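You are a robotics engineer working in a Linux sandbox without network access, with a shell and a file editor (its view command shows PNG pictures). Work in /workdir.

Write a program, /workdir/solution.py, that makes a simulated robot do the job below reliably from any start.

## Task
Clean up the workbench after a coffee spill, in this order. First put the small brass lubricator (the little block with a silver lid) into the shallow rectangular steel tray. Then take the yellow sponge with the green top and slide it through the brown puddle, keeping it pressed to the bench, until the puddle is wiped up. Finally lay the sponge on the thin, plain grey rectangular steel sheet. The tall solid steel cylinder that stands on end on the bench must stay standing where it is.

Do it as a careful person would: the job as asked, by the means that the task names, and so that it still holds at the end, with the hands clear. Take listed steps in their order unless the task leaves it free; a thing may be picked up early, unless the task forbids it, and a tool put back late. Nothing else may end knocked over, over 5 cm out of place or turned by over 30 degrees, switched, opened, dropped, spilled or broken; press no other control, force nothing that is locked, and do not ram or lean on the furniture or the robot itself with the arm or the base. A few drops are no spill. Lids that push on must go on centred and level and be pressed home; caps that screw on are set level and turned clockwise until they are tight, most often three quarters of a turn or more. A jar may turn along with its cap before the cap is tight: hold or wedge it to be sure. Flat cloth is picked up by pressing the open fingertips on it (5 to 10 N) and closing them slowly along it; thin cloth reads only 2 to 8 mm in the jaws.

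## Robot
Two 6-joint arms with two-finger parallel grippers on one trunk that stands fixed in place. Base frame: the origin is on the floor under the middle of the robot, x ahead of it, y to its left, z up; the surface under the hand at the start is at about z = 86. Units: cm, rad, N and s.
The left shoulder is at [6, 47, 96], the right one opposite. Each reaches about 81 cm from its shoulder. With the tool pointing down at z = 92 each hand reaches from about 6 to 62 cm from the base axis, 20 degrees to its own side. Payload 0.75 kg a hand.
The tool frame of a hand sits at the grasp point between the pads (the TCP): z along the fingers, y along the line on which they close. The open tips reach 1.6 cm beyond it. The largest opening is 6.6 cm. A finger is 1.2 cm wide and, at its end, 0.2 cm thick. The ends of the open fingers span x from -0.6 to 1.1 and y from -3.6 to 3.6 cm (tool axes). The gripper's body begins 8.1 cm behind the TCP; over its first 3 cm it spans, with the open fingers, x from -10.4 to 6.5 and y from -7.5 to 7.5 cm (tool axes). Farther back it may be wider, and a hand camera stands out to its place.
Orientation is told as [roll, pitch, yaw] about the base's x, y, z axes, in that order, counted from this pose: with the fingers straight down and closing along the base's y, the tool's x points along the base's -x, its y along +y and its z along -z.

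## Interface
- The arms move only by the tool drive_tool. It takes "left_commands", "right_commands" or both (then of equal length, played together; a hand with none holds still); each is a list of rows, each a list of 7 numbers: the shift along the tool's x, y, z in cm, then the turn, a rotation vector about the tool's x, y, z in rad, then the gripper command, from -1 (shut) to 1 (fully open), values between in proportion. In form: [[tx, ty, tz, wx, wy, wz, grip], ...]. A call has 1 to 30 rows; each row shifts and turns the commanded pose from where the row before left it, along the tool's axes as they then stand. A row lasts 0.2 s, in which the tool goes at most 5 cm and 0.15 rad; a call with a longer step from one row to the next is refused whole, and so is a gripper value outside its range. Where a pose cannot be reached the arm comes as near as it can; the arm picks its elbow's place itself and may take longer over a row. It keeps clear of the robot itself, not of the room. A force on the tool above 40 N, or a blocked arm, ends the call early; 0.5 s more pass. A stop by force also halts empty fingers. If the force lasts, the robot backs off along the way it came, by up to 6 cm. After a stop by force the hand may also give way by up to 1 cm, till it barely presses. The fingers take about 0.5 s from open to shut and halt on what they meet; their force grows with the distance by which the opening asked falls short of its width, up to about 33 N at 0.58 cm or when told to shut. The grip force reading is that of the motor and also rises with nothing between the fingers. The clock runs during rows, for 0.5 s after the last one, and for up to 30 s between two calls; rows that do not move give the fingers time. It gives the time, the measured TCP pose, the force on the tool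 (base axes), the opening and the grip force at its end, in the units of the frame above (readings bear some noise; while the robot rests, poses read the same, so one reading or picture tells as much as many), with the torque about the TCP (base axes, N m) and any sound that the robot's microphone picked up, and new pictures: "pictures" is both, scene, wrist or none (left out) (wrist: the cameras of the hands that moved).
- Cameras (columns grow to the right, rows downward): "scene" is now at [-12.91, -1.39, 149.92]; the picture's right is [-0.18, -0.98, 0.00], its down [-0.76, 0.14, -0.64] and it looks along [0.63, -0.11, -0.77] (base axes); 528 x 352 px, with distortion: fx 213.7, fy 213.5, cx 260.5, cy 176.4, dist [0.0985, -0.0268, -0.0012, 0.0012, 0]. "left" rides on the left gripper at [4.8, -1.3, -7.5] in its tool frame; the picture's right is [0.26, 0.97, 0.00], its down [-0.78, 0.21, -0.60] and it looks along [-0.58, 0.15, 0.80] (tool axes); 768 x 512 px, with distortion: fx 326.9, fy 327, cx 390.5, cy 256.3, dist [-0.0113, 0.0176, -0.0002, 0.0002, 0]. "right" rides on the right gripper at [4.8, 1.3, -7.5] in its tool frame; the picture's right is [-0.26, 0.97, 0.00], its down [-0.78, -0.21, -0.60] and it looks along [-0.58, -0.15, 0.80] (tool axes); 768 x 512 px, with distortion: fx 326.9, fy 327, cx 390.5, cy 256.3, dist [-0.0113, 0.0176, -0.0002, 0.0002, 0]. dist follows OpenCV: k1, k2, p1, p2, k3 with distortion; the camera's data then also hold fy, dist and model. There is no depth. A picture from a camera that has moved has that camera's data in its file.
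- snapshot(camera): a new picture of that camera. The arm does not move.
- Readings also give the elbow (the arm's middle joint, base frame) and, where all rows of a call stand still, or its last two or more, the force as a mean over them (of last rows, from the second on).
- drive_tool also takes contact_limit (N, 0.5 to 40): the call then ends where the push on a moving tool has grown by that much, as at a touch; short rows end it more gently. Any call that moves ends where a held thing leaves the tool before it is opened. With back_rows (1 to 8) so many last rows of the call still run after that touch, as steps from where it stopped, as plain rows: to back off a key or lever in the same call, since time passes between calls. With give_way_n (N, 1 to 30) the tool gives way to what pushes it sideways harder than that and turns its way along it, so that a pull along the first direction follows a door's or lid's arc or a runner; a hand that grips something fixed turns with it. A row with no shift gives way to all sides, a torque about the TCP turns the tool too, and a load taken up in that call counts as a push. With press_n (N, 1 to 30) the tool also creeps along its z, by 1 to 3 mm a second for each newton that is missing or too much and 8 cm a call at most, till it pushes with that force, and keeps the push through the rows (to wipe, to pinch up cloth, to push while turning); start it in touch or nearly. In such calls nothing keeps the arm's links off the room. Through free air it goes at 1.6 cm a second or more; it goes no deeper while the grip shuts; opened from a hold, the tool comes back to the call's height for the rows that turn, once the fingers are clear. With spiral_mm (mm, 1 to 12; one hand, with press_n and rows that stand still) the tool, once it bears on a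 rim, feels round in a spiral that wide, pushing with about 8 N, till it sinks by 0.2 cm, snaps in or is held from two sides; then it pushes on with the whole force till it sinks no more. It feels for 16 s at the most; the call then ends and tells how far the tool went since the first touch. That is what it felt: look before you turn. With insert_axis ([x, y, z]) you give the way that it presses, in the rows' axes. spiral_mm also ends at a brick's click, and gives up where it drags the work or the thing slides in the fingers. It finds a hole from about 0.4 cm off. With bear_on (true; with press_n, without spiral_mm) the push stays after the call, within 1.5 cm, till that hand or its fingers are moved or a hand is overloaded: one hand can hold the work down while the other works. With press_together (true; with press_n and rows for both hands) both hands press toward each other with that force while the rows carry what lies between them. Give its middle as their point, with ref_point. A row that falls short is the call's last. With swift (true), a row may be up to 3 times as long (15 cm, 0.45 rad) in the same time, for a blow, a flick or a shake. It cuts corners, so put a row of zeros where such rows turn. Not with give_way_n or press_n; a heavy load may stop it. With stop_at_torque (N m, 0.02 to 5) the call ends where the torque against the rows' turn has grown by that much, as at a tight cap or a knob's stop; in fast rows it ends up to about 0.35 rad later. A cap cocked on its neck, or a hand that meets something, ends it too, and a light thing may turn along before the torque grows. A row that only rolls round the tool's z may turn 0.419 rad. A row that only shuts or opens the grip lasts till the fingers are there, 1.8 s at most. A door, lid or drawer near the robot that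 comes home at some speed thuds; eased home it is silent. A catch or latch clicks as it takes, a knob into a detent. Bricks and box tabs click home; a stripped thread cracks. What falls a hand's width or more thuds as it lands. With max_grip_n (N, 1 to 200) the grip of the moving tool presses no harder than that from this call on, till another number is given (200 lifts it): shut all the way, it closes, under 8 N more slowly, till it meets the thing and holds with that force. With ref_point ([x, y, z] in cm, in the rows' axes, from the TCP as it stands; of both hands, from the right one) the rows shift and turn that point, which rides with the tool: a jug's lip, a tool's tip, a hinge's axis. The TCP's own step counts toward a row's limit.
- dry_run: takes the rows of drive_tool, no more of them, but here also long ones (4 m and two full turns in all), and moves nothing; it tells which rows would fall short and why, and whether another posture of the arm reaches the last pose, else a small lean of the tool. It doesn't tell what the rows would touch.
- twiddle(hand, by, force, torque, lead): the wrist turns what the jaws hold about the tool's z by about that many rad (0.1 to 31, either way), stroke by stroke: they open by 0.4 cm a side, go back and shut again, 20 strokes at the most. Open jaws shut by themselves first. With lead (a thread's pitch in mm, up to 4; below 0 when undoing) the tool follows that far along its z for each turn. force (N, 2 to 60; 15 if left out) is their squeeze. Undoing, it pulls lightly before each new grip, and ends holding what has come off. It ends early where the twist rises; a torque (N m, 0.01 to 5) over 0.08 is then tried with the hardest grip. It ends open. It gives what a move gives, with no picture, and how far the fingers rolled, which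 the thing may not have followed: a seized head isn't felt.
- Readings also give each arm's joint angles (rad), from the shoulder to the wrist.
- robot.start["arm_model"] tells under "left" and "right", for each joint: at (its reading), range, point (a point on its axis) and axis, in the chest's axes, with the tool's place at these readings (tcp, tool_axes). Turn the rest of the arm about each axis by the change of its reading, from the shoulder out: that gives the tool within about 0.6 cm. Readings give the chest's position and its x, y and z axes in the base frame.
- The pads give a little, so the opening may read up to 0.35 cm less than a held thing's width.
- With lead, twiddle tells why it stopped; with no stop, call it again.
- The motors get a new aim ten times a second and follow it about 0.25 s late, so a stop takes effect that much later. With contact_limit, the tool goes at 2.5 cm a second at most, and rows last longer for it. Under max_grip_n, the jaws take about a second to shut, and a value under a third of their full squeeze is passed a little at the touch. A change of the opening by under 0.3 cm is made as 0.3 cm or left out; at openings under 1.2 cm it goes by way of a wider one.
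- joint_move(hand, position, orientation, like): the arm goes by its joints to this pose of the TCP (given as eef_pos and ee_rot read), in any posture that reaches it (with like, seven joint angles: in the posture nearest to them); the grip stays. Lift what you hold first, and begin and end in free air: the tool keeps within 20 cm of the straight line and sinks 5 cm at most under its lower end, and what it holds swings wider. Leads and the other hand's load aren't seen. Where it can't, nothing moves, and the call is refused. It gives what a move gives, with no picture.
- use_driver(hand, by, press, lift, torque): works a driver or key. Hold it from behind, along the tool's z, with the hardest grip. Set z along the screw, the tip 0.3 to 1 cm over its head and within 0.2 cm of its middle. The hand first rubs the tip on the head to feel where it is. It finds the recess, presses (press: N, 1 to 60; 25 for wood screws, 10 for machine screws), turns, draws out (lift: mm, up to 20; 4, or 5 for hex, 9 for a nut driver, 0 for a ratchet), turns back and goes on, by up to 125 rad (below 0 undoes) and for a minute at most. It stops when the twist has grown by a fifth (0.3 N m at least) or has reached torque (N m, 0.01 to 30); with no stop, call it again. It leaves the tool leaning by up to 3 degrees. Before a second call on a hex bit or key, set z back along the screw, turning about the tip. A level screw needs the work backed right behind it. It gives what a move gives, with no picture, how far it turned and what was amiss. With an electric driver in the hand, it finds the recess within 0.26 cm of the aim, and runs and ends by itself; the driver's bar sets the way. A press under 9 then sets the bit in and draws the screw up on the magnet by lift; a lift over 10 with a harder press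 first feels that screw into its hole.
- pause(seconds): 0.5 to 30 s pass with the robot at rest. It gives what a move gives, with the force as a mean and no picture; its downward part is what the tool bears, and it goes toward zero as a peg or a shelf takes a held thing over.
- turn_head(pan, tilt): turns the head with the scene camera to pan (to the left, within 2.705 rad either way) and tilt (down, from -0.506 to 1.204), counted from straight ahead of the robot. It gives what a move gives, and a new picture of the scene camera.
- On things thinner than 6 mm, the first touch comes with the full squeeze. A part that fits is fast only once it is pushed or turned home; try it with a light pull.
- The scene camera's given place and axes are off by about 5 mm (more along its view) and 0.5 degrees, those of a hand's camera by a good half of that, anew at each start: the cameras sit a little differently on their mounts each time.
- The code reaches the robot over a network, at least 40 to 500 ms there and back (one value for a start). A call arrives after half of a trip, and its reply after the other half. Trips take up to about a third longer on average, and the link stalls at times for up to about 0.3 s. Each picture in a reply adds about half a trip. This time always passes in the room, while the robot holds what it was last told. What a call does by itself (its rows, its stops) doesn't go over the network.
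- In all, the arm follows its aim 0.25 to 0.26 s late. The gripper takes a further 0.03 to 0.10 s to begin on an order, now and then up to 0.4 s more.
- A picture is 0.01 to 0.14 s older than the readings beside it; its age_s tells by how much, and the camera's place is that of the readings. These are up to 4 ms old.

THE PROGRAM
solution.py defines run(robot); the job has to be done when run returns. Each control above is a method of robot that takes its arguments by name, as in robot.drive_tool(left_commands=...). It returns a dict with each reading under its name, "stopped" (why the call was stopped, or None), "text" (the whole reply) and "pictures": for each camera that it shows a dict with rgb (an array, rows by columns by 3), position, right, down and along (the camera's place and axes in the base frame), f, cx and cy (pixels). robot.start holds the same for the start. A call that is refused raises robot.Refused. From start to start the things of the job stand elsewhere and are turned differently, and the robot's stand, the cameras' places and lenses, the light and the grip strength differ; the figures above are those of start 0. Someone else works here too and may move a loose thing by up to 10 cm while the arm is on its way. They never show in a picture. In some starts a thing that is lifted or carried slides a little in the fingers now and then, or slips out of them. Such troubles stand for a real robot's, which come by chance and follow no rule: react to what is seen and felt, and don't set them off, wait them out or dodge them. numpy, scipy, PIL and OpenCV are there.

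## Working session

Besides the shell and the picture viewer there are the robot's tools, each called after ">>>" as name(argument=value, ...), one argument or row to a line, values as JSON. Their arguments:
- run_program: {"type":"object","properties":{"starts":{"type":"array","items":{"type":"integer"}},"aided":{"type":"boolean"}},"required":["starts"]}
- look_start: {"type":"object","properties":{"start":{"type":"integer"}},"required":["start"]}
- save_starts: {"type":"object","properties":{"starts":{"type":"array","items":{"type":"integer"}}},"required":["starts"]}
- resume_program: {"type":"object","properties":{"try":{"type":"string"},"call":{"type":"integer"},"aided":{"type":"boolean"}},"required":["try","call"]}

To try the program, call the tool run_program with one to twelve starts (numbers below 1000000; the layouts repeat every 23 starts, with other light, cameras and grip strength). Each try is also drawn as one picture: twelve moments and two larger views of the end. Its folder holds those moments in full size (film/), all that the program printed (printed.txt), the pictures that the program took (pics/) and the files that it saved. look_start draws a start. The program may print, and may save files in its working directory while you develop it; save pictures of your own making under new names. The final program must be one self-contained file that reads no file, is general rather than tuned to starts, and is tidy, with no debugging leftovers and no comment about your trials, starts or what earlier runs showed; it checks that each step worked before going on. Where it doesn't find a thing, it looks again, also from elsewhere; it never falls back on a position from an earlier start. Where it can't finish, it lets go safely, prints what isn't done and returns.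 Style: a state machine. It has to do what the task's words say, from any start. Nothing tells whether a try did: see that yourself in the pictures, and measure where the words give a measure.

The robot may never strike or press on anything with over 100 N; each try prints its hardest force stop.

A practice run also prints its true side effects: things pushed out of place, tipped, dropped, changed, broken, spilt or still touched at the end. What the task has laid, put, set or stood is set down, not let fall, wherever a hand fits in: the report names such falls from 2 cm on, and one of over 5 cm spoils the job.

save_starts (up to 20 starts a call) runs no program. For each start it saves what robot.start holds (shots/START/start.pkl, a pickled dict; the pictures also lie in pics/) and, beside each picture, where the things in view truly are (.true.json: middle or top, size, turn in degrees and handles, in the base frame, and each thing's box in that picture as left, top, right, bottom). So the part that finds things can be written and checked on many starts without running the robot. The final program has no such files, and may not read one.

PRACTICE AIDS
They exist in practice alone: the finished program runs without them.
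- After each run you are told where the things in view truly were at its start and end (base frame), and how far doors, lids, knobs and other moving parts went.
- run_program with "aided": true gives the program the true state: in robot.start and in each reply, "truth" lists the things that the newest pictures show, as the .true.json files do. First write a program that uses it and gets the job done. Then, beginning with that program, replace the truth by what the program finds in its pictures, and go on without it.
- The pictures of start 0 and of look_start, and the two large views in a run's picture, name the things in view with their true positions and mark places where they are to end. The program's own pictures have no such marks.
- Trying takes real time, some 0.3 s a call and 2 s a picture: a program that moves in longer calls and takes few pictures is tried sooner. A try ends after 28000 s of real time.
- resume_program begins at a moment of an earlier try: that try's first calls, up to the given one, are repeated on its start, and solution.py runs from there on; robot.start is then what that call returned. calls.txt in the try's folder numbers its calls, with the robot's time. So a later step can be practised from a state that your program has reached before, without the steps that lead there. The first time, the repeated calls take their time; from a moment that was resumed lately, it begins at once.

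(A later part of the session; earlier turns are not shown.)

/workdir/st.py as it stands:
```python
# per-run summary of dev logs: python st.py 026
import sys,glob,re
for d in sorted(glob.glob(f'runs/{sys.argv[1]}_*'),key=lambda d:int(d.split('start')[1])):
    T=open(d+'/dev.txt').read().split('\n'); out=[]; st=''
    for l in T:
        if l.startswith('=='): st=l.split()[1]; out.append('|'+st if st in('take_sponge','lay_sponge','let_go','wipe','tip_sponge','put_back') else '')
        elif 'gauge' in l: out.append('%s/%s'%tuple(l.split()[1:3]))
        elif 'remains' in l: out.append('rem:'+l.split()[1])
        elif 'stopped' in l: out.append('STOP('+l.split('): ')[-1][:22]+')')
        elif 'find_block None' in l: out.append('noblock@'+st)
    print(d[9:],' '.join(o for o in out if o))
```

>>> run_program(
  starts=[49,52,54,58,59,14,4,19],
  aided=true,
)

```text
start 49: the program ran to its end; ended at 222 s after 154 calls; force stops 0; side effects: none; picture: runs/028_start49/film.png
truly, at the start (base frame, cm): brass lubricator middle [35.3, -12.0, 87.5], turned -34.0 degrees; steel parts tray middle [59.5, -31.8, 87.1], turned 53.0 degrees; sponge middle [29.0, 8.6, 87.6]; steel tender panel middle [51.3, 13.1, 86.1], turned 4.0 degrees; steel billet middle [46.4, -49.7, 93.0], turned 176.0 degrees; 15 mm spanner middle [52.0, -9.5, 86.4], turned -88.0 degrees; new change gear middle [65.0, -15.0, 86.6], turned -90.0 degrees; sanding block middle [55.5, 24.5, 87.5], turned -2.0 degrees; mesh rig crank middle [61.0, -49.1, 90.0], turned to 0.0 degrees (shut 0.0, open 360.0); top tool chest drawer middle [41.6, -34.0, 66.5], slid to 0.0 (shut 0.0, open 37.5); oily eccentric middle [68.0, 7.0, 86.8], turned -40.0 degrees; thin slide block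 middle [71.0, -40.0, 86.5], turned -86.0 degrees
truly, at the end (base frame, cm): brass lubricator middle [59.5, -32.2, 87.9], turned -74.0 degrees; steel parts tray middle [59.5, -31.8, 87.1], turned 53.0 degrees; sponge middle [51.1, 12.5, 87.9]; steel tender panel middle [51.3, 13.1, 86.1], turned 4.0 degrees; steel billet middle [46.4, -49.7, 93.0], turned 176.0 degrees; hammer middle [51.5, 61.0, 87.6], turned -88.0 degrees; mesh rig crank middle [61.0, -49.1, 90.0], turned to 0.0 degrees (shut 0.0, open 360.0); bronze bush middle [63.0, 42.0, 88.2], slid to 0.0 (shut 0.0, open 1.3); gear with a started bush middle [63.0, 42.0, 87.0], turned -90.0 degrees; spoke's cross strip middle [63.0, 54.0, 86.4], turned to 0.0 degrees (shut 0.0, open 360.0); spoke with an unset rivet middle [63.0, 54.0, 86.5], turned -85.0 degrees; sanding block middle [55.5, 24.5, 87.5], turned -2.0 degrees; bronze bush middle [63.0, 33.0, 88.2], slid to 0.0 (shut 0.0, open 1.3); drilled steel strake middle [55.2, 70.8, 86.4], turned -88.0 degrees; gear with a started bush middle [63.0, 33.0, 87.0], turned -90.0 degrees; drilled steel strake middle [58.6, 71.4, 86.4], turned -90.0 degrees
truly, parts that move: mesh rig crank turns from 0 (shut) to 360 (open) degrees: 0 at the start, 0 to 0 on the way, 0 at the end; top tool chest drawer slides from 0 (shut) to 375 (open) mm: 0 at the start, 0 to 0 on the way, 0 at the end; spoke's cross strip turns from 0 (shut) to 360 (open) degrees: 0 at the start, 0 to 0 on the way, 0 at the end; bronze bush slides from 0 (shut) to 13 (open) mm: 0 at the start, 0 to 0 on the way, 0 at the end; test pump lever turns from 0 (shut) to 40 (open) degrees: -0 at the start, -0 to -0 on the way, -0 at the end; pump ram slides from 0 (shut) to 32 (open) mm: 0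 at the start, 0 to 0 on the way, 0 at the end; let-off valve turns from 0 (shut) to 90 (open) degrees: 0 at the start, 0 to 0 on the way, 0 at the end; gauge needle turns from 0 (shut) to 350 (open) degrees: -0 at the start, -0 to -0 on the way, -0 at the end
the place is out of safe reach
the place is out of safe reach
sur see_b tak_b put_b sur rev see_s app_s aim_a tak_s aim_a tak_s wip che_w lay_s sur rev let_g

start 52: the program ran to its end; ended at 195 s after 142 calls; force stops 0; side effects: none; picture: runs/028_start52/film.png
truly, at the start (base frame, cm): brass lubricator middle [30.6, -5.3, 87.5], turned 14.0 degrees; steel parts tray middle [44.8, -25.9, 87.1], turned -11.0 degrees; sponge middle [34.6, 31.0, 87.6]; steel tender panel middle [56.9, 21.2, 86.1], turned 85.0 degrees; steel billet middle [43.7, -38.1, 93.0], turned 138.0 degrees; 15 mm spanner middle [52.0, 0.5, 86.4], turned -88.0 degrees; new change gear middle [65.0, -5.0, 86.6], turned -90.0 degrees; mesh rig crank middle [61.0, -39.1, 90.0], turned to 0.0 degrees (shut 0.0, open 360.0); sanding block middle [55.5, 34.5, 87.5], turned -2.0 degrees; top tool chest drawer middle [41.6, -24.0, 66.5], slid to 0.0 (shut 0.0, open 37.5)
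truly, at the end (base frame, cm): brass lubricator middle [44.3, -24.2, 87.9], turned -4.0 degrees; steel parts tray middle [44.8, -25.9, 87.1], turned -11.0 degrees; sponge middle [57.4, 22.2, 87.9]; steel tender panel middle [57.1, 21.2, 86.1], turned 86.0 degrees; steel billet middle [43.7, -38.1, 93.0], turned 138.0 degrees; hammer middle [51.5, 71.0, 87.6], turned -88.0 degrees; sanding block middle [55.5, 34.5, 87.5], turned -2.0 degrees; mesh rig crank middle [61.0, -39.1, 90.0], turned to 0.0 degrees (shut 0.0, open 360.0); bronze bush middle [63.0, 43.0, 88.2], slid to 0.0 (shut 0.0, open 1.3); bronze bush middle [63.0, 52.0, 88.2], slid to 0.0 (shut 0.0, open 1.3); gear with a started bush middle [63.0, 43.0, 87.0], turned -90.0 degrees; gear with a started bush middle [63.0, 52.0, 87.0], turned -90.0 degrees; ink pad middle [41.0, -80.0, 86.8], turned -90.0 degrees; spoke's cross strip middle [63.0, 64.0, 86.4], turned to 0.0 degrees (shut 0.0, open 360.0)
truly, parts that move: mesh rig crank turns from 0 (shut) to 360 (open) degrees: 0 at the start, 0 to 0 on the way, 0 at the end; top tool chest drawer slides from 0 (shut) to 375 (open) mm: 0 at the start, 0 to 0 on the way, 0 at the end; bronze bush slides from 0 (shut) to 13 (open) mm: 0 at the start, 0 to 0 on the way, 0 at the end; spoke's cross strip turns from 0 (shut) to 360 (open) degrees: 0 at the start, 0 to 0 on the way, 0 at the end; second tool chest drawer slides from 0 (shut) to 375 (open) mm: 0 at the start, 0 to 0 on the way, 0 at the end; pump ram slides from 0 (shut) to 32 (open) mm: 0 at the start, 0 to 0 on the way, 0 at the end; test pump lever turns from 0 (shut) to 40 (open) degrees: -0 at the start, -0 to -0 on the way, -0 at the end; bath timer turns from 0 (shut) to 180 (open)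 degrees: 0 at the start, 0 to 0 on the way, 0 at the end
sur see_b tak_b put_b sur rev see_s app_s aim_a tak_s wip che_w lay_s sur rev let_g

start 54: the program ran to its end; ended at 184 s after 158 calls; force stops 0; side effects: none; picture: runs/028_start54/film.png
truly, at the start (base frame, cm): brass lubricator middle [34.8, -4.4, 87.5], turned 23.0 degrees; steel parts tray middle [45.1, -29.0, 87.1], turned -127.0 degrees; sponge middle [41.9, 22.0, 87.6]; steel tender panel middle [55.0, 14.0, 86.1], turned -90.0 degrees; steel billet middle [58.9, -35.4, 93.0], turned 89.0 degrees; 15 mm spanner middle [52.0, -4.5, 86.4], turned -88.0 degrees; new change gear middle [65.0, -10.0, 86.6], turned -90.0 degrees; sanding block middle [55.5, 29.5, 87.5], turned -2.0 degrees; top tool chest drawer middle [41.6, -29.0, 66.5], slid to 0.0 (shut 0.0, open 37.5)
truly, at the end (base frame, cm): brass lubricator middle [45.1, -28.7, 87.9], turned -30.0 degrees; steel parts tray middle [45.1, -29.0, 87.1], turned -127.0 degrees; sponge middle [54.6, 14.6, 87.9]; steel tender panel middle [55.0, 14.0, 86.1], turned -90.0 degrees; steel billet middle [58.9, -35.4, 93.0], turned 89.0 degrees; hammer middle [51.5, 66.0, 87.6], turned -88.0 degrees; mesh rig crank middle [61.0, -44.1, 90.0], turned to 0.0 degrees (shut 0.0, open 360.0); sanding block middle [55.5, 29.5, 87.5], turned -2.0 degrees; bronze bush middle [63.0, 47.0, 88.2], slid to 0.0 (shut 0.0, open 1.3); gear with a started bush middle [63.0, 47.0, 87.0], turned -90.0 degrees; bronze bush middle [63.0, 38.0, 88.2], slid to 0.0 (shut 0.0, open 1.3); gear with a started bush middle [63.0, 38.0, 87.0], turned -90.0 degrees; spoke's cross strip middle [63.0, 59.0, 86.4], turned to 0.0 degrees (shut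 0.0, open 360.0); spoke with an unset rivet middle [63.0, 59.0, 86.5], turned -85.0 degrees
truly, parts that move: top tool chest drawer slides from 0 (shut) to 375 (open) mm: 0 at the start, 0 to 0 on the way, 0 at the end; bronze bush slides from 0 (shut) to 13 (open) mm: 0 at the start, 0 to 0 on the way, 0 at the end; spoke's cross strip turns from 0 (shut) to 360 (open) degrees: 0 at the start, 0 to 0 on the way, 0 at the end; mesh rig crank turns from 0 (shut) to 360 (open) degrees: 0 at the start, 0 to 0 on the way, 0 at the end; second tool chest drawer slides from 0 (shut) to 375 (open) mm: 0 at the start, 0 to 0 on the way, 0 at the end; pump ram slides from 0 (shut) to 32 (open) mm: 0 at the start, 0 to 0 on the way, 0 at the end; test pump lever turns from 0 (shut) to 40 (open) degrees: -0 at the start, -0 to -0 on the way, -0 at the end; bath timer turns from 0 (shut) to 180 (open) degrees: 0 at the start, 0 to 0 on the way, 0 at the end
sur see_b tak_b put_b sur rev see_s app_s aim_a tak_s aim_a tak_s wip che_w lay_s sur rev let_g

start 58: the program ran to its end; ended at 200 s after 152 calls; force stops 0; side effects: none; picture: runs/028_start58/film.png
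truly, at the start (base frame, cm): brass lubricator middle [31.5, -2.4, 87.5], turned 71.0 degrees; steel parts tray middle [58.9, -30.0, 87.1], turned -117.0 degrees; sponge middle [28.3, 30.8, 87.6]; steel tender panel middle [53.5, 13.8, 86.1], turned 3.0 degrees; steel billet middle [35.9, -47.9, 93.0], turned -72.0 degrees; sanding block middle [55.5, 29.5, 87.5], turned -2.0 degrees; 15 mm spanner middle [52.0, -4.5, 86.4], turned -88.0 degrees; oily eccentric middle [68.0, 12.0, 86.8], turned -40.0 degrees; sooty clack valve middle [68.4, 21.2, 87.8], turned -60.0 degrees; bronze bush middle [63.0, 38.0, 88.2], slid to 0.0 (shut 0.0, open 1.3); gear with a started bush middle [63.0, 38.0, 87.0], turned -90.0 degrees; new change gear middle [65.0, -10.0, 86.6], turned -90.0 degrees
truly, at the end (base frame, cm): brass lubricator middle [59.2, -29.2, 87.9], turned 109.0 degrees; steel parts tray middle [58.9, -30.0, 87.1], turned -117.0 degrees; sponge middle [52.9, 13.6, 87.9]; steel tender panel middle [53.5, 13.8, 86.1], turned 3.0 degrees; steel billet middle [35.9, -47.9, 93.0], turned -72.0 degrees; hammer middle [51.5, 66.0, 87.6], turned -88.0 degrees; mesh rig crank middle [61.0, -44.1, 90.0], turned to 0.0 degrees (shut 0.0, open 360.0); sanding block middle [55.5, 29.5, 87.5], turned -2.0 degrees; bronze bush middle [63.0, 47.0, 88.2], slid to 0.0 (shut 0.0, open 1.3); gear with a started bush middle [63.0, 47.0, 87.0], turned -90.0 degrees; bronze bush middle [63.0, 38.0, 88.2], slid to 0.0 (shut 0.0, open 1.3); gear with a started bush middle [63.0, 38.0, 87.0], turned -90.0 degrees; spoke's cross strip middle [63.0, 59.0, 86.4], turned to 0.0 degrees (shut 0.0, open 360.0); spoke with an unset rivet middle [63.0, 59.0, 86.5], turned -85.0 degrees
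truly, parts that move: bronze bush slides from 0 (shut) to 13 (open) mm: 0 at the start, 0 to 0 on the way, 0 at the end; spoke's cross strip turns from 0 (shut) to 360 (open) degrees: 0 at the start, 0 to 0 on the way, 0 at the end; mesh rig crank turns from 0 (shut) to 360 (open) degrees: 0 at the start, 0 to 0 on the way, 0 at the end; top tool chest drawer slides from 0 (shut) to 375 (open) mm: 0 at the start, 0 to 0 on the way, 0 at the end; pump ram slides from 0 (shut) to 32 (open) mm: 0 at the start, 0 to 0 on the way, 0 at the end; test pump lever turns from 0 (shut) to 40 (open) degrees: -0 at the start, -0 to -0 on the way, -0 at the end; let-off valve turns from 0 (shut) to 90 (open) degrees: 0 at the start, 0 to 0 on the way, 0 at the end; gauge lifting knob slides from 0 (shut) to 24 (open) mm: -0 at the start, -0 to -0 on the way, -0 at the end
sur see_b tak_b put_b sur rev see_s app_s aim_a tak_s aim_a tak_s wip che_w lay_s sur rev let_g

start 59: the program ran to its end; ended at 165 s after 137 calls; force stops 0; side effects: none; picture: runs/028_start59/film.png
truly, at the start (base frame, cm): brass lubricator middle [41.6, -4.1, 87.5], turned -158.0 degrees; steel parts tray middle [58.8, -23.7, 87.1], turned 16.0 degrees; sponge middle [30.1, 14.9, 87.6]; steel tender panel middle [55.0, 14.0, 86.1], turned -90.0 degrees; steel billet middle [34.3, -30.1, 93.0], turned -117.0 degrees; 15 mm spanner middle [52.0, -4.5, 86.4], turned -88.0 degrees; new change gear middle [65.0, -10.0, 86.6], turned -90.0 degrees; sanding block middle [55.5, 29.5, 87.5], turned -2.0 degrees; top tool chest drawer middle [41.6, -29.0, 66.5], slid to 0.0 (shut 0.0, open 37.5); mesh rig crank middle [61.0, -44.1, 90.0], turned to 0.0 degrees (shut 0.0, open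 360.0)
truly, at the end (base frame, cm): brass lubricator middle [58.2, -23.2, 87.9], turned 116.0 degrees; steel parts tray middle [58.8, -23.7, 87.1], turned 17.0 degrees; sponge middle [54.5, 15.2, 87.9]; steel tender panel middle [55.0, 14.0, 86.1], turned -90.0 degrees; steel billet middle [34.3, -30.1, 93.0], turned -117.0 degrees; hammer middle [51.5, 66.0, 87.6], turned -88.0 degrees; mesh rig crank middle [61.0, -44.1, 90.0], turned to 0.0 degrees (shut 0.0, open 360.0); sanding block middle [55.5, 29.5, 87.5], turned -2.0 degrees; bronze bush middle [63.0, 47.0, 88.2], slid to 0.0 (shut 0.0, open 1.3); gear with a started bush middle [63.0, 47.0, 87.0], turned -90.0 degrees; bronze bush middle [63.0, 38.0, 88.2], slid to 0.0 (shut 0.0, open 1.3); gear with a started bush middle [63.0, 38.0, 87.0], turned -90.0 degrees; spoke's cross strip middle [63.0, 59.0, 86.4], turned to 0.0 degrees (shut 0.0, open 360.0); spoke with an unset rivet middle [63.0, 59.0, 86.5], turned -85.0 degrees
truly, parts that move: top tool chest drawer slides from 0 (shut) to 375 (open) mm: 0 at the start, 0 to 0 on the way, 0 at the end; mesh rig crank turns from 0 (shut) to 360 (open) degrees: 0 at the start, 0 to 0 on the way, 0 at the end; bronze bush slides from 0 (shut) to 13 (open) mm: 0 at the start, 0 to 0 on the way, 0 at the end; spoke's cross strip turns from 0 (shut) to 360 (open) degrees: 0 at the start, 0 to 0 on the way, 0 at the end; bath timer turns from 0 (shut) to 180 (open) degrees: 0 at the start, 0 to 0 on the way, 0 at the end; pump ram slides from 0 (shut) to 32 (open) mm: 0 at the start, 0 to 0 on the way, 0 at the end; test pump lever turns from 0 (shut) to 40 (open) degrees: -0 at the start, -0 to -0 on the way, -0 at the end; let-off valve turns from 0 (shut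) to 90 (open) degrees: 0 at the start, 0 to 0 on the way, 0 at the end
sur see_b tak_b put_b sur rev see_s app_s aim_a tak_s wip che_w lay_s sur rev let_g

start 14: the program ran to its end; ended at 207 s after 156 calls; force stops 0; side effects: none; picture: runs/028_start14/film.png
truly, at the start (base frame, cm): brass lubricator middle [35.9, -0.4, 87.5], turned -178.0 degrees; steel parts tray middle [66.7, -18.0, 87.1], turned -5.0 degrees; sponge middle [34.3, 36.8, 87.6]; steel tender panel middle [57.2, 20.3, 86.1], turned -1.0 degrees; steel billet middle [47.3, -33.6, 93.0], turned -162.0 degrees; 15 mm spanner middle [57.0, 0.5, 86.4], turned -88.0 degrees; sanding block middle [60.5, 34.5, 87.5], turned -2.0 degrees
truly, at the end (base frame, cm): brass lubricator middle [63.8, -18.6, 87.9], turned 117.0 degrees; steel parts tray middle [66.7, -18.0, 87.1], turned -5.0 degrees; sponge middle [57.2, 20.1, 87.9]; steel tender panel middle [57.2, 20.3, 86.1], turned -1.0 degrees; steel billet middle [47.3, -33.6, 93.0], turned -162.0 degrees; hammer middle [56.5, 71.0, 87.6], turned -88.0 degrees; sanding block middle [60.5, 34.5, 87.5], turned -2.0 degrees; mesh rig crank middle [66.0, -39.1, 90.0], turned to 0.0 degrees (shut 0.0, open 360.0); ink pad middle [46.0, -80.0, 86.8], turned -90.0 degrees; bronze bush middle [68.0, 43.0, 88.2], slid to 0.0 (shut 0.0, open 1.3); bronze bush middle [68.0, 52.0, 88.2], slid to 0.0 (shut 0.0, open 1.3); gear with a started bush middle [68.0, 43.0, 87.0], turned -90.0 degrees
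truly, parts that move: bronze bush slides from 0 (shut) to 13 (open) mm: 0 at the start, 0 to 0 on the way, 0 at the end; mesh rig crank turns from 0 (shut) to 360 (open) degrees: 0 at the start, 0 to 0 on the way, 0 at the end; top tool chest drawer slides from 0 (shut) to 375 (open) mm: 0 at the start, 0 to 0 on the way, 0 at the end; second tool chest drawer slides from 0 (shut) to 375 (open) mm: 0 at the start, 0 to 0 on the way, 0 at the end; pump ram slides from 0 (shut) to 32 (open) mm: 0 at the start, 0 to 0 on the way, 0 at the end; bath timer turns from 0 (shut) to 180 (open) degrees: 0 at the start, 0 to 0 on the way, 0 at the end; test pump lever turns from 0 (shut) to 40 (open) degrees: -0 at the start, -0 to -0 on the way, -0 at the end; let-off valve turns from 0 (shut) to 90 (open) degrees: 0 at the start, 0 to 0 on the way, 0 at the end
sur see_b tak_b put_b sur rev see_s app_s aim_a tak_s aim_a tak_s wip che_w lay_s sur rev let_g

start 4: the program ran to its end; ended at 249 s after 168 calls; force stops 0; side effects: none; picture: runs/028_start4/film.png
truly, at the start (base frame, cm): brass lubricator middle [38.1, -3.5, 87.5], turned 2.0 degrees; steel parts tray middle [51.6, -21.2, 87.1], turned -82.0 degrees; sponge middle [44.1, 32.9, 87.6]; steel tender panel middle [55.0, 19.0, 86.1], turned -90.0 degrees; steel billet middle [33.4, -39.1, 93.0], turned 112.0 degrees; 15 mm spanner middle [52.0, 0.5, 86.4], turned -88.0 degrees; sanding block middle [55.5, 34.5, 87.5], turned -2.0 degrees; oily eccentric middle [68.0, 17.0, 86.8], turned -40.0 degrees; new change gear middle [65.0, -5.0, 86.6], turned -90.0 degrees; sooty clack valve middle [68.4, 26.2, 87.8], turned -60.0 degrees; bronze bush middle [63.0, 43.0, 88.2], slid to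 0.0 (shut 0.0, open 1.3); gear with a started bush middle [63.0, 43.0, 87.0], turned -90.0 degrees
truly, at the end (base frame, cm): brass lubricator middle [52.4, -21.6, 87.9], turned -61.0 degrees; steel parts tray middle [51.6, -21.2, 87.1], turned -82.0 degrees; sponge middle [55.8, 18.6, 87.9]; steel tender panel middle [55.0, 19.0, 86.1], turned -90.0 degrees; steel billet middle [33.4, -39.1, 93.0], turned 112.0 degrees; hammer middle [51.5, 71.0, 87.6], turned -88.0 degrees; sanding block middle [55.5, 34.5, 87.5], turned -2.0 degrees; mesh rig crank middle [61.0, -39.1, 90.0], turned to 0.0 degrees (shut 0.0, open 360.0); bronze bush middle [63.0, 43.0, 88.2], slid to 0.0 (shut 0.0, open 1.3); bronze bush middle [63.0, 52.0, 88.2], slid to 0.0 (shut 0.0, open 1.3); gear with a started bush middle [63.0, 43.0, 87.0], turned -90.0 degrees; gear with a started bush middle [63.0, 52.0, 87.0], turned -90.0 degrees; ink pad middle [41.0, -80.0, 86.8], turned -90.0 degrees
truly, parts that move: bronze bush slides from 0 (shut) to 13 (open) mm: 0 at the start, 0 to 0 on the way, 0 at the end; spoke's cross strip turns from 0 (shut) to 360 (open) degrees: 0 at the start, 0 to 0 on the way, 0 at the end; mesh rig crank turns from 0 (shut) to 360 (open) degrees: 0 at the start, 0 to 0 on the way, 0 at the end; top tool chest drawer slides from 0 (shut) to 375 (open) mm: 0 at the start, 0 to 0 on the way, 0 at the end; second tool chest drawer slides from 0 (shut) to 375 (open) mm: 0 at the start, 0 to 0 on the way, 0 at the end; pump ram slides from 0 (shut) to 32 (open) mm: 0 at the start, 0 to 0 on the way, 0 at the end; test pump lever turns from 0 (shut) to 40 (open) degrees: -0 at the start, -0 to -0 on the way, -0 at the end; let-off valve turns from 0 (shut) to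 90 (open) degrees: 0 at the start, 0 to 0 on the way, 0 at the end
take_block: the lubricator is gone
sur see_b tak_b let_g sur see_b tak_b put_b sur rev see_s app_s aim_a tak_s aim_a tak_s wip che_w lay_s sur rev let_g

start 19: the program ran to its end; ended at 226 s after 140 calls; force stops 0; side effects: none; picture: runs/028_start19/film.png
truly, at the start (base frame, cm): brass lubricator middle [42.7, -22.2, 87.5], turned -145.0 degrees; steel parts tray middle [59.0, -32.3, 87.1], turned 118.0 degrees; sponge middle [27.7, 22.6, 87.6]; steel tender panel middle [53.6, 11.2, 86.1], turned 18.0 degrees; steel billet middle [32.9, -44.5, 93.0], turned -133.0 degrees; 15 mm spanner middle [52.0, -9.5, 86.4], turned -88.0 degrees; sanding block middle [55.5, 24.5, 87.5], turned -2.0 degrees; oily eccentric middle [68.0, 7.0, 86.8], turned -40.0 degrees; new change gear middle [65.0, -15.0, 86.6], turned -90.0 degrees
truly, at the end (base frame, cm): brass lubricator middle [60.3, -33.7, 87.9], turned -76.0 degrees; steel parts tray middle [59.0, -32.3, 87.1], turned 118.0 degrees; sponge middle [53.2, 11.6, 87.9]; steel tender panel middle [53.6, 11.2, 86.1], turned 18.0 degrees; steel billet middle [32.9, -44.5, 93.0], turned -133.0 degrees; hammer middle [51.5, 61.0, 87.6], turned -88.0 degrees; mesh rig crank middle [61.0, -49.1, 90.0], turned to 0.0 degrees (shut 0.0, open 360.0); bronze bush middle [63.0, 42.0, 88.2], slid to 0.0 (shut 0.0, open 1.3); gear with a started bush middle [63.0, 42.0, 87.0], turned -90.0 degrees; spoke's cross strip middle [63.0, 54.0, 86.4], turned to 0.0 degrees (shut 0.0, open 360.0); spoke with an unset rivet middle [63.0, 54.0, 86.5], turned -85.0 degrees; sanding block middle [55.5, 24.5, 87.5], turned -2.0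 degrees; bronze bush middle [63.0, 33.0, 88.2], slid to 0.0 (shut 0.0, open 1.3); drilled steel strake middle [55.2, 70.8, 86.4], turned -88.0 degrees; gear with a started bush middle [63.0, 33.0, 87.0], turned -90.0 degrees
truly, parts that move: spoke's cross strip turns from 0 (shut) to 360 (open) degrees: 0 at the start, 0 to 0 on the way, 0 at the end; bronze bush slides from 0 (shut) to 13 (open) mm: 0 at the start, 0 to 0 on the way, 0 at the end; mesh rig crank turns from 0 (shut) to 360 (open) degrees: 0 at the start, 0 to 0 on the way, 0 at the end; top tool chest drawer slides from 0 (shut) to 375 (open) mm: 0 at the start, 0 to 0 on the way, 0 at the end; pump ram slides from 0 (shut) to 32 (open) mm: 0 at the start, 0 to 0 on the way, 0 at the end; second tool chest drawer slides from 0 (shut) to 375 (open) mm: 0 at the start, 0 to 0 on the way, 0 at the end; test pump lever turns from 0 (shut) to 40 (open) degrees: -0 at the start, -0 to -0 on the way, -0 at the end; let-off valve turns from 0 (shut) to 90 (open) degrees: 0 at the start, 0 to 0 on the way, 0 at the end
sur see_b tak_b put_b sur rev see_s app_s aim_a tak_s wip che_w lay_s sur rev let_g
```

```bash
cd /workdir; python st.py 028
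```

```text
start4 noblock@take_block |let_go |take_sponge -0.13/0.2 0.26/0.6 1.25/-3.5 4.90/-0.4 6.87/-0.3 |take_sponge -0.05/-0.6 0.22/0.9 1.49/1.9 |wipe rem:None |lay_sponge 6.75/1.1 rem:None |let_go
start14 |take_sponge 0.00/-0.1 0.11/-1.1 2.25/3.3 5.81/1.4 |take_sponge 0.09/-0.8 0.43/0.3 0.54/1.4 |wipe rem:None |lay_sponge 6.62/1.4 rem:None |let_go
start19 |take_sponge -0.01/0.0 0.06/0.0 0.25/0.3 |wipe rem:None |lay_sponge 6.55/0.4 rem:None |let_go
start49 noblock@seek_block noblock@seek_block |take_sponge 0.13/-1.1 1.56/-11.8 6.74/-11.4 |take_sponge -0.04/-0.1 0.05/0.3 0.85/-1.0 |wipe rem:None |lay_sponge 6.92/-0.4 rem:None |let_go
start52 |take_sponge 0.00/0.1 0.07/-0.4 0.91/-0.9 |wipe rem:None |lay_sponge 6.61/0.4 rem:None |let_go
start54 |take_sponge 0.31/1.5 6.94/1.4 |take_sponge -0.06/0.1 0.17/-0.1 0.48/-2.5 |wipe rem:None |lay_sponge 6.62/0.4 rem:None |let_go
start58 |take_sponge 0.22/1.4 7.06/1.5 |take_sponge -0.08/-0.1 0.03/0.0 1.04/0.2 |wipe rem:None |lay_sponge 6.64/-1.4 rem:None |let_go
start59 |take_sponge -0.00/0.0 0.04/-0.1 0.52/-0.1 |wipe rem:None |lay_sponge 6.85/-0.5 rem:None |let_go
```

```bash
cd /workdir && ls && cat build.sh && wc -l src/*
```

```text
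build.sh
data.py
dev.py
e1.py
e2.py
e3.py
e4.py
e_dip.py
e_fr.py
e_fr2.py
e_grab.py
e_h.py
e_h2.py
e_io.py
e_lib.py
e_rel.py
e_scoop.py
e_sp.py
e_top.py
e_w.py
hv.pkl
lg.py
lib0.py
load.py
mont.py
old
pics
reg.py
runs
shots
solution.py
src
st.py
start0
t1.py
t10.py
t11.py
t12.py
t13.py
t14.py
t15.py
t16.py
t17.py
t18.py
t19.py
t2.py
t20.py
t21.py
t22.py
t23.py
t24.py
t25.py
t26.py
t27.py
t28.py
t29.py
t3.py
t30.py
t31.py
t32.py
t33.py
t34.py
t35.py
t36.py
t37.py
t4.py
t5.py
t6.py
t7.py
t8.py
t9.py
tab.py
v
x_hand.py
z_dev.py
#!/bin/bash
cd /workdir; cat src/*.py $@ > solution.py; python -c "import ast;ast.parse(open('solution.py').read())" && wc -l solution.py
   68 src/a_head.py
  198 src/b_view.py
  288 src/c_find.py
  278 src/d_arm.py
  118 src/e_plan.py
  379 src/f_job.py
 1329 total
```

```bash
cd /workdir && cat src/a_head.py src/b_view.py
```

```text
"""Clean up a coffee spill: lubricator into the tray, wipe the puddle, sponge onto the sheet."""
import collections
import functools
import itertools

import cv2
import numpy as np
from scipy.optimize import least_squares
from scipy.spatial import cKDTree
from scipy.spatial.transform import Rotation

BENCH = 86.0
UP = np.array([0.0, 0.0, 1.0])
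TOOL_DOWN = np.diag([-1.0, 1.0, -1.0])


def spin(rotvec):
    return cv2.Rodrigues(np.asarray(rotvec, float))[0]


def rotvec(matrix):
    return Rotation.from_matrix(matrix).as_rotvec()


def flat(angle):
    return np.array([np.cos(angle), np.sin(angle), 0.0])


def bearing(vector):
    return float(np.arctan2(vector[1], vector[0]))


def wrap(angle, period=2 * np.pi):
    return (angle + period / 2) % period - period / 2


def at(point, z):
    return np.array([point[0], point[1], z], float)


def apart(a, b):
    return float(np.hypot(a[0] - b[0], a[1] - b[1]))


def bench_grid(low, high, step, z=BENCH):
    x, y = np.meshgrid(np.arange(low[0], high[0], step), np.arange(low[1], high[1], step), indexing="ij")
    return np.stack([x, y, np.full(x.shape, float(z))], -1)


def lookup(image, pixels):
    """Bilinear samples of an image at an array of pixels of any shape."""
    uv = np.asarray(pixels, np.float32).reshape(-1, 2)
    count = len(uv)
    uv = np.concatenate([uv, np.zeros((-count % 1024, 2), np.float32)]).reshape(-1, 1024, 2)
    values = cv2.remap(image, uv, None, cv2.INTER_LINEAR)
    return values.reshape((-1,) + image.shape[2:])[:count].reshape(np.shape(pixels)[:-1] + image.shape[2:])


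def climb(score, start, steps, levels, span=3):
    """Grid search that halves its steps at each level; score(rows of parameters, scale of the steps)."""
    offsets = np.array(list(itertools.product(range(-span, span + 1), repeat=len(start))), float)
    best, top = np.array(start, float), 0.0
    for level in range(levels):
        tried = best + offsets * steps * 0.5 ** level
        scores = score(tried, 0.5 ** level)
        best, top = tried[scores.argmax()], float(scores.max())
    return best, top


# ---------------------------------------------------------------- cameras

class View:
    """A picture with its camera. `error` (shift, turn about `pivot`) corrects the pose that was read."""

    def __init__(self, picture, pivot=None, position=None):
        self.rgb = picture["rgb"].astype(np.float32)
        self.matrix = np.array([[picture["f"], 0, picture["cx"]],
                                [0, picture.get("fy", picture["f"]), picture["cy"]], [0, 0, 1.0]])
        self.dist = np.array(picture.get("dist", np.zeros(5)), float)
        self.read_axes = spin(rotvec(np.array([picture["right"], picture["down"], picture["along"]], float).T))
        self.read_position = np.array(picture["position"] if position is None else position, float)
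        self.on_hand = pivot is not None
        self.pivot = np.array(pivot, float) if self.on_hand else self.read_position
        self.correct(np.zeros(6))
        self.clear = self._not_robot()

    def _not_robot(self):
        value = cv2.blur(self.rgb.max(2), (5, 5))
        if not self.on_hand:
            return np.ones(value.shape, np.float32)
        red, green, blue = np.moveaxis(cv2.blur(self.rgb, (5, 5)), -1, 0)
        grey = (red - blue < 0.3 * value + 4) & (green - np.maximum(red, blue) < 0.12 * value + 2)
        dark = grey & (value < 0.42 * np.percentile(value, 85))
        dark = cv2.morphologyEx(dark.astype(np.uint8), cv2.MORPH_OPEN, np.ones((11, 11), np.uint8))
        return 1 - cv2.dilate(dark, np.ones((13, 13), np.uint8)).astype(np.float32)

    def placed(self, error):
        turn = spin(error[3:])
        return turn @ self.read_axes, self.pivot + error[:3] + turn @ (self.read_position - self.pivot)

    def correct(self, error):
        self.error = np.array(error, float)
        self.axes, self.position = self.placed(self.error)

    @property
    def height(self):
        return self.position[2] - BENCH

    def pixels(self, local):
        """Pixels of points that are given in the camera's own axes."""
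        depth = np.maximum(local[..., 2], 1e-3)
        x, y = np.clip(local[..., 0] / depth, -1.8, 1.8), np.clip(local[..., 1] / depth, -1.8, 1.8)
        k1, k2, p1, p2, k3 = self.dist
        r2 = np.minimum(x * x + y * y, 2.6)
        gain = 1 + r2 * (k1 + r2 * (k2 + r2 * k3))
        u = x * gain + 2 * p1 * x * y + p2 * (r2 + 2 * x * x)
        v = y * gain + p1 * (r2 + 2 * y * y) + 2 * p2 * x * y
        return np.stack([u, v], -1) * self.matrix.diagonal()[:2] + self.matrix[:2, 2]

    def project(self, points):
        return self.pixels((np.asarray(points, float) - self.position) @ self.axes)

    def sample(self, image, points):
        return lookup(image, self.project(points))

    def sees(self, points):
        return self.sample(self.clear, points) > 0.99

    def drop(self, points, z):
        """Where the lines of sight through these points cross the height z."""
        rays = np.asarray(points, float) - self.position
        return self.position + rays * (z - self.position[2]) / rays[..., 2:]

    def tints(self):
        """Logarithms of red over green, blue over green, and green, counted from the bare bench's."""
        red, green, blue = np.moveaxis(np.log(cv2.GaussianBlur(self.rgb, (0, 0), 0.6) + 4), -1, 0)
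        tints = np.stack([red - green, blue - green, green], -1)
        grid = bench_grid((28, -45), (60, 42), 0.7)
        samples = self.sample(tints, grid)[self.sees(grid)]
        if len(samples) < 50:
            samples = tints[::8, ::8].reshape(-1, 3)
        warmth = samples[:, 0] - samples[:, 1]
        return tints - np.median(samples[np.abs(warmth - np.percentile(warmth, 70)) < 0.15], axis=0)

    def texture(self, grid, step):
        """The bench's fine pattern as seen from straight above, and where it is in sight."""
        image = np.log(self.rgb + 12)
        blur = 0.4 * step * self.matrix[0, 0] / self.height
        if blur > 0.5:
            image = cv2.GaussianBlur(image, (0, 0), blur)
        seen = self.sees(grid) & (np.linalg.norm(grid[..., :2] - self.position[:2], axis=-1) < 2.2 * self.height)
        weight = seen.astype(np.float32)
        top = self.sample(image, grid) * weight[..., None]
        fine, wide = (cv2.GaussianBlur(top, (0, 0), s) / (cv2.GaussianBlur(weight, (0, 0), s)[..., None] + 1e-4)
                      for s in (0.9, 4.0))
        return (fine - wide) * weight[..., None], seen


class Ties:
    """Patches of the bench that two views both show."""

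    def __init__(self, old, new, step, reach, half=12):
        self.old, self.new, self.height = old, new, new.height
        grid = bench_grid(np.maximum(new.position[:2] - 2.2 * new.height, [19, -70]),
                          np.minimum(new.position[:2] + 2.2 * new.height, [68, 70]), step)
        (first, seen_first), (second, seen_second) = old.texture(grid, step), new.texture(grid, step)
        n = int(np.ceil(reach / step))
        first = cv2.copyMakeBorder(first, n, n, n, n, cv2.BORDER_CONSTANT)
        both = seen_first & seen_second
        found = []
        for i, j in itertools.product(*(range(half, size - half, half) for size in both.shape)):
            patch = np.s_[i - half:i + half + 1, j - half:j + half + 1]
            if both[patch].mean() < 0.85:
                continue
            window = first[i - half:i + half + 1 + 2 * n, j - half:j + half + 1 + 2 * n]
            peak = self._peak(cv2.matchTemplate(window, second[patch], cv2.TM_CCOEFF_NORMED))
            if peak:
                found.append([*grid[i, j], *(grid[i, j, :2] + (peak[0] - n) * step), BENCH, *peak[1].ravel() / step])
        found = np.array(found).reshape(-1, 10)
        self.rays = (found[:, 3:6] - old.position) @ old.axes, (found[:, :3] - new.position) @ new.axes
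        self.weights = found[:, 6:].reshape(-1, 2, 2)

    @staticmethod
    def _peak(scores):
        """The best match's place and, from the peak's sharpness, its weight in each direction."""
        i, j = np.unravel_index(scores.argmax(), scores.shape)
        if scores[i, j] < 0.55 or not (0 < i < scores.shape[0] - 1 and 0 < j < scores.shape[1] - 1):
            return None
        q = scores[i - 1:i + 2, j - 1:j + 2].astype(float)
        mixed = (q[0, 2] + q[2, 0] - q[0, 0] - q[2, 2]) / 4
        bend, ways = np.linalg.eigh([[2 * q[1, 1] - q[0, 1] - q[2, 1], mixed],
                                     [mixed, 2 * q[1, 1] - q[1, 0] - q[1, 2]]])
        bend = np.maximum(bend, 1e-4)
        shift = ways @ (ways.T @ [(q[2, 1] - q[0, 1]) / 2, (q[1, 2] - q[1, 0]) / 2] / bend)
        return np.array([i, j]) + np.clip(shift, -1, 1), 3 * (ways * np.sqrt(bend / (1.03 - q[1, 1]))).T

    def gaps(self, errors):
        spots = []
        for view, rays in zip((self.old, self.new), self.rays):
            axes, position = view.placed(errors.get(view, view.error))
            way = rays @ axes.T
            spots.append(position[:2] + way[:, :2] * (BENCH - position[2]) / np.minimum(way[:, 2:], -1e-3))
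        return (spots[0] - spots[1]) * self.height / (position[2] - BENCH)

    def misfit(self, errors):
        return np.einsum("nij,nj->ni", self.weights, self.gaps(errors))

    def agreeing(self):
        return int((np.linalg.norm(self.misfit({}), axis=1) < 2).sum())


def adjust(views, ties, softness):
    """Correct the poses of these hand views until their patches of the bench coincide."""
    def residuals(x):
        errors = dict(zip(views, x.reshape(-1, 6)))
        parts = [error / [0.7, 0.7, 0.7, 0.08, 0.08, 0.08] for error in errors.values()]
        for tie in ties:
            misfit = tie.misfit(errors)
            size = (misfit ** 2).sum(1, keepdims=True) / softness ** 2 + 1e-9
            parts.append((misfit * np.sqrt(np.log1p(size) / size)).ravel())
        return np.concatenate(parts)

    fit = least_squares(residuals, np.concatenate([view.error for view in views]), max_nfev=25,
                        x_scale=np.tile([1, 1, 1, 0.05, 0.05, 0.05], len(views)))
    for view, error in zip(views, fit.x.reshape(-1, 6)):
        view.correct(error)


def turn_to_match(ties):
    """Turn a hand view about the fingertips to where most of its patches vote for."""
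    view = ties.new
    gaps = ties.gaps({})
    slopes = np.stack([(ties.gaps({view: view.error + 0.01 * way}) - gaps) / 0.01 for way in np.eye(6)[3:]], -1)
    turns = np.radians(list(itertools.product(range(-10, 11), repeat=3)))
    left = gaps + np.einsum("nij,kj->kni", slopes, turns)
    votes = np.exp(-(left ** 2).sum(-1) / 0.7).sum(1) - np.linalg.norm(turns, axis=1)
    view.correct(view.error + np.r_[0, 0, 0, turns[votes.argmax()]])


FINGER_OUTLINE = np.array([[1.42, 4.53, -1.0], [0.93, 3.3, 1.6], [-0.12, 3.3, 1.6], [-0.98, 3.52, -1.0]])


def camera_mount(views, place, axes):
    """Where a hand's camera sits in the tool frame, from the outline of the open fingertips."""
    lens = views[0]
    share = np.linspace(0.08, 0.92, 14)[:, None]
    points, normals = [], []
    for outline in (FINGER_OUTLINE, FINGER_OUTLINE * [1, -1, 1]):
        corners = lens.pixels((outline - place) @ axes)
        for k in range(3):
            normal = (corners[k + 1] - corners[k])[::-1] * [1, -1]
            normal *= np.sign(normal @ (corners[k:k + 2].mean(0) - corners.mean(0))) / np.linalg.norm(normal)
            points.append(outline[k] + share * (outline[k + 1] - outline[k]))
            normals.append(np.tile(normal, (len(share), 1)))
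    points, normals = np.concatenate(points), np.concatenate(normals)
    values = [np.log(view.rgb.max(2) + 10) for view in views]

    def score(places, scale):
        uv = lens.pixels((points - places[:, None]) @ axes)
        out = normals * max(0.8, 5 * scale)
        return sum(np.tanh((lookup(value, uv + out) - lookup(value, uv - out)) / 0.7).mean(1) for value in values)

    rough, _ = climb(score, place, 0.13, 1, span=7)
    return climb(score, rough, 0.13, 5, span=2)[0]
```

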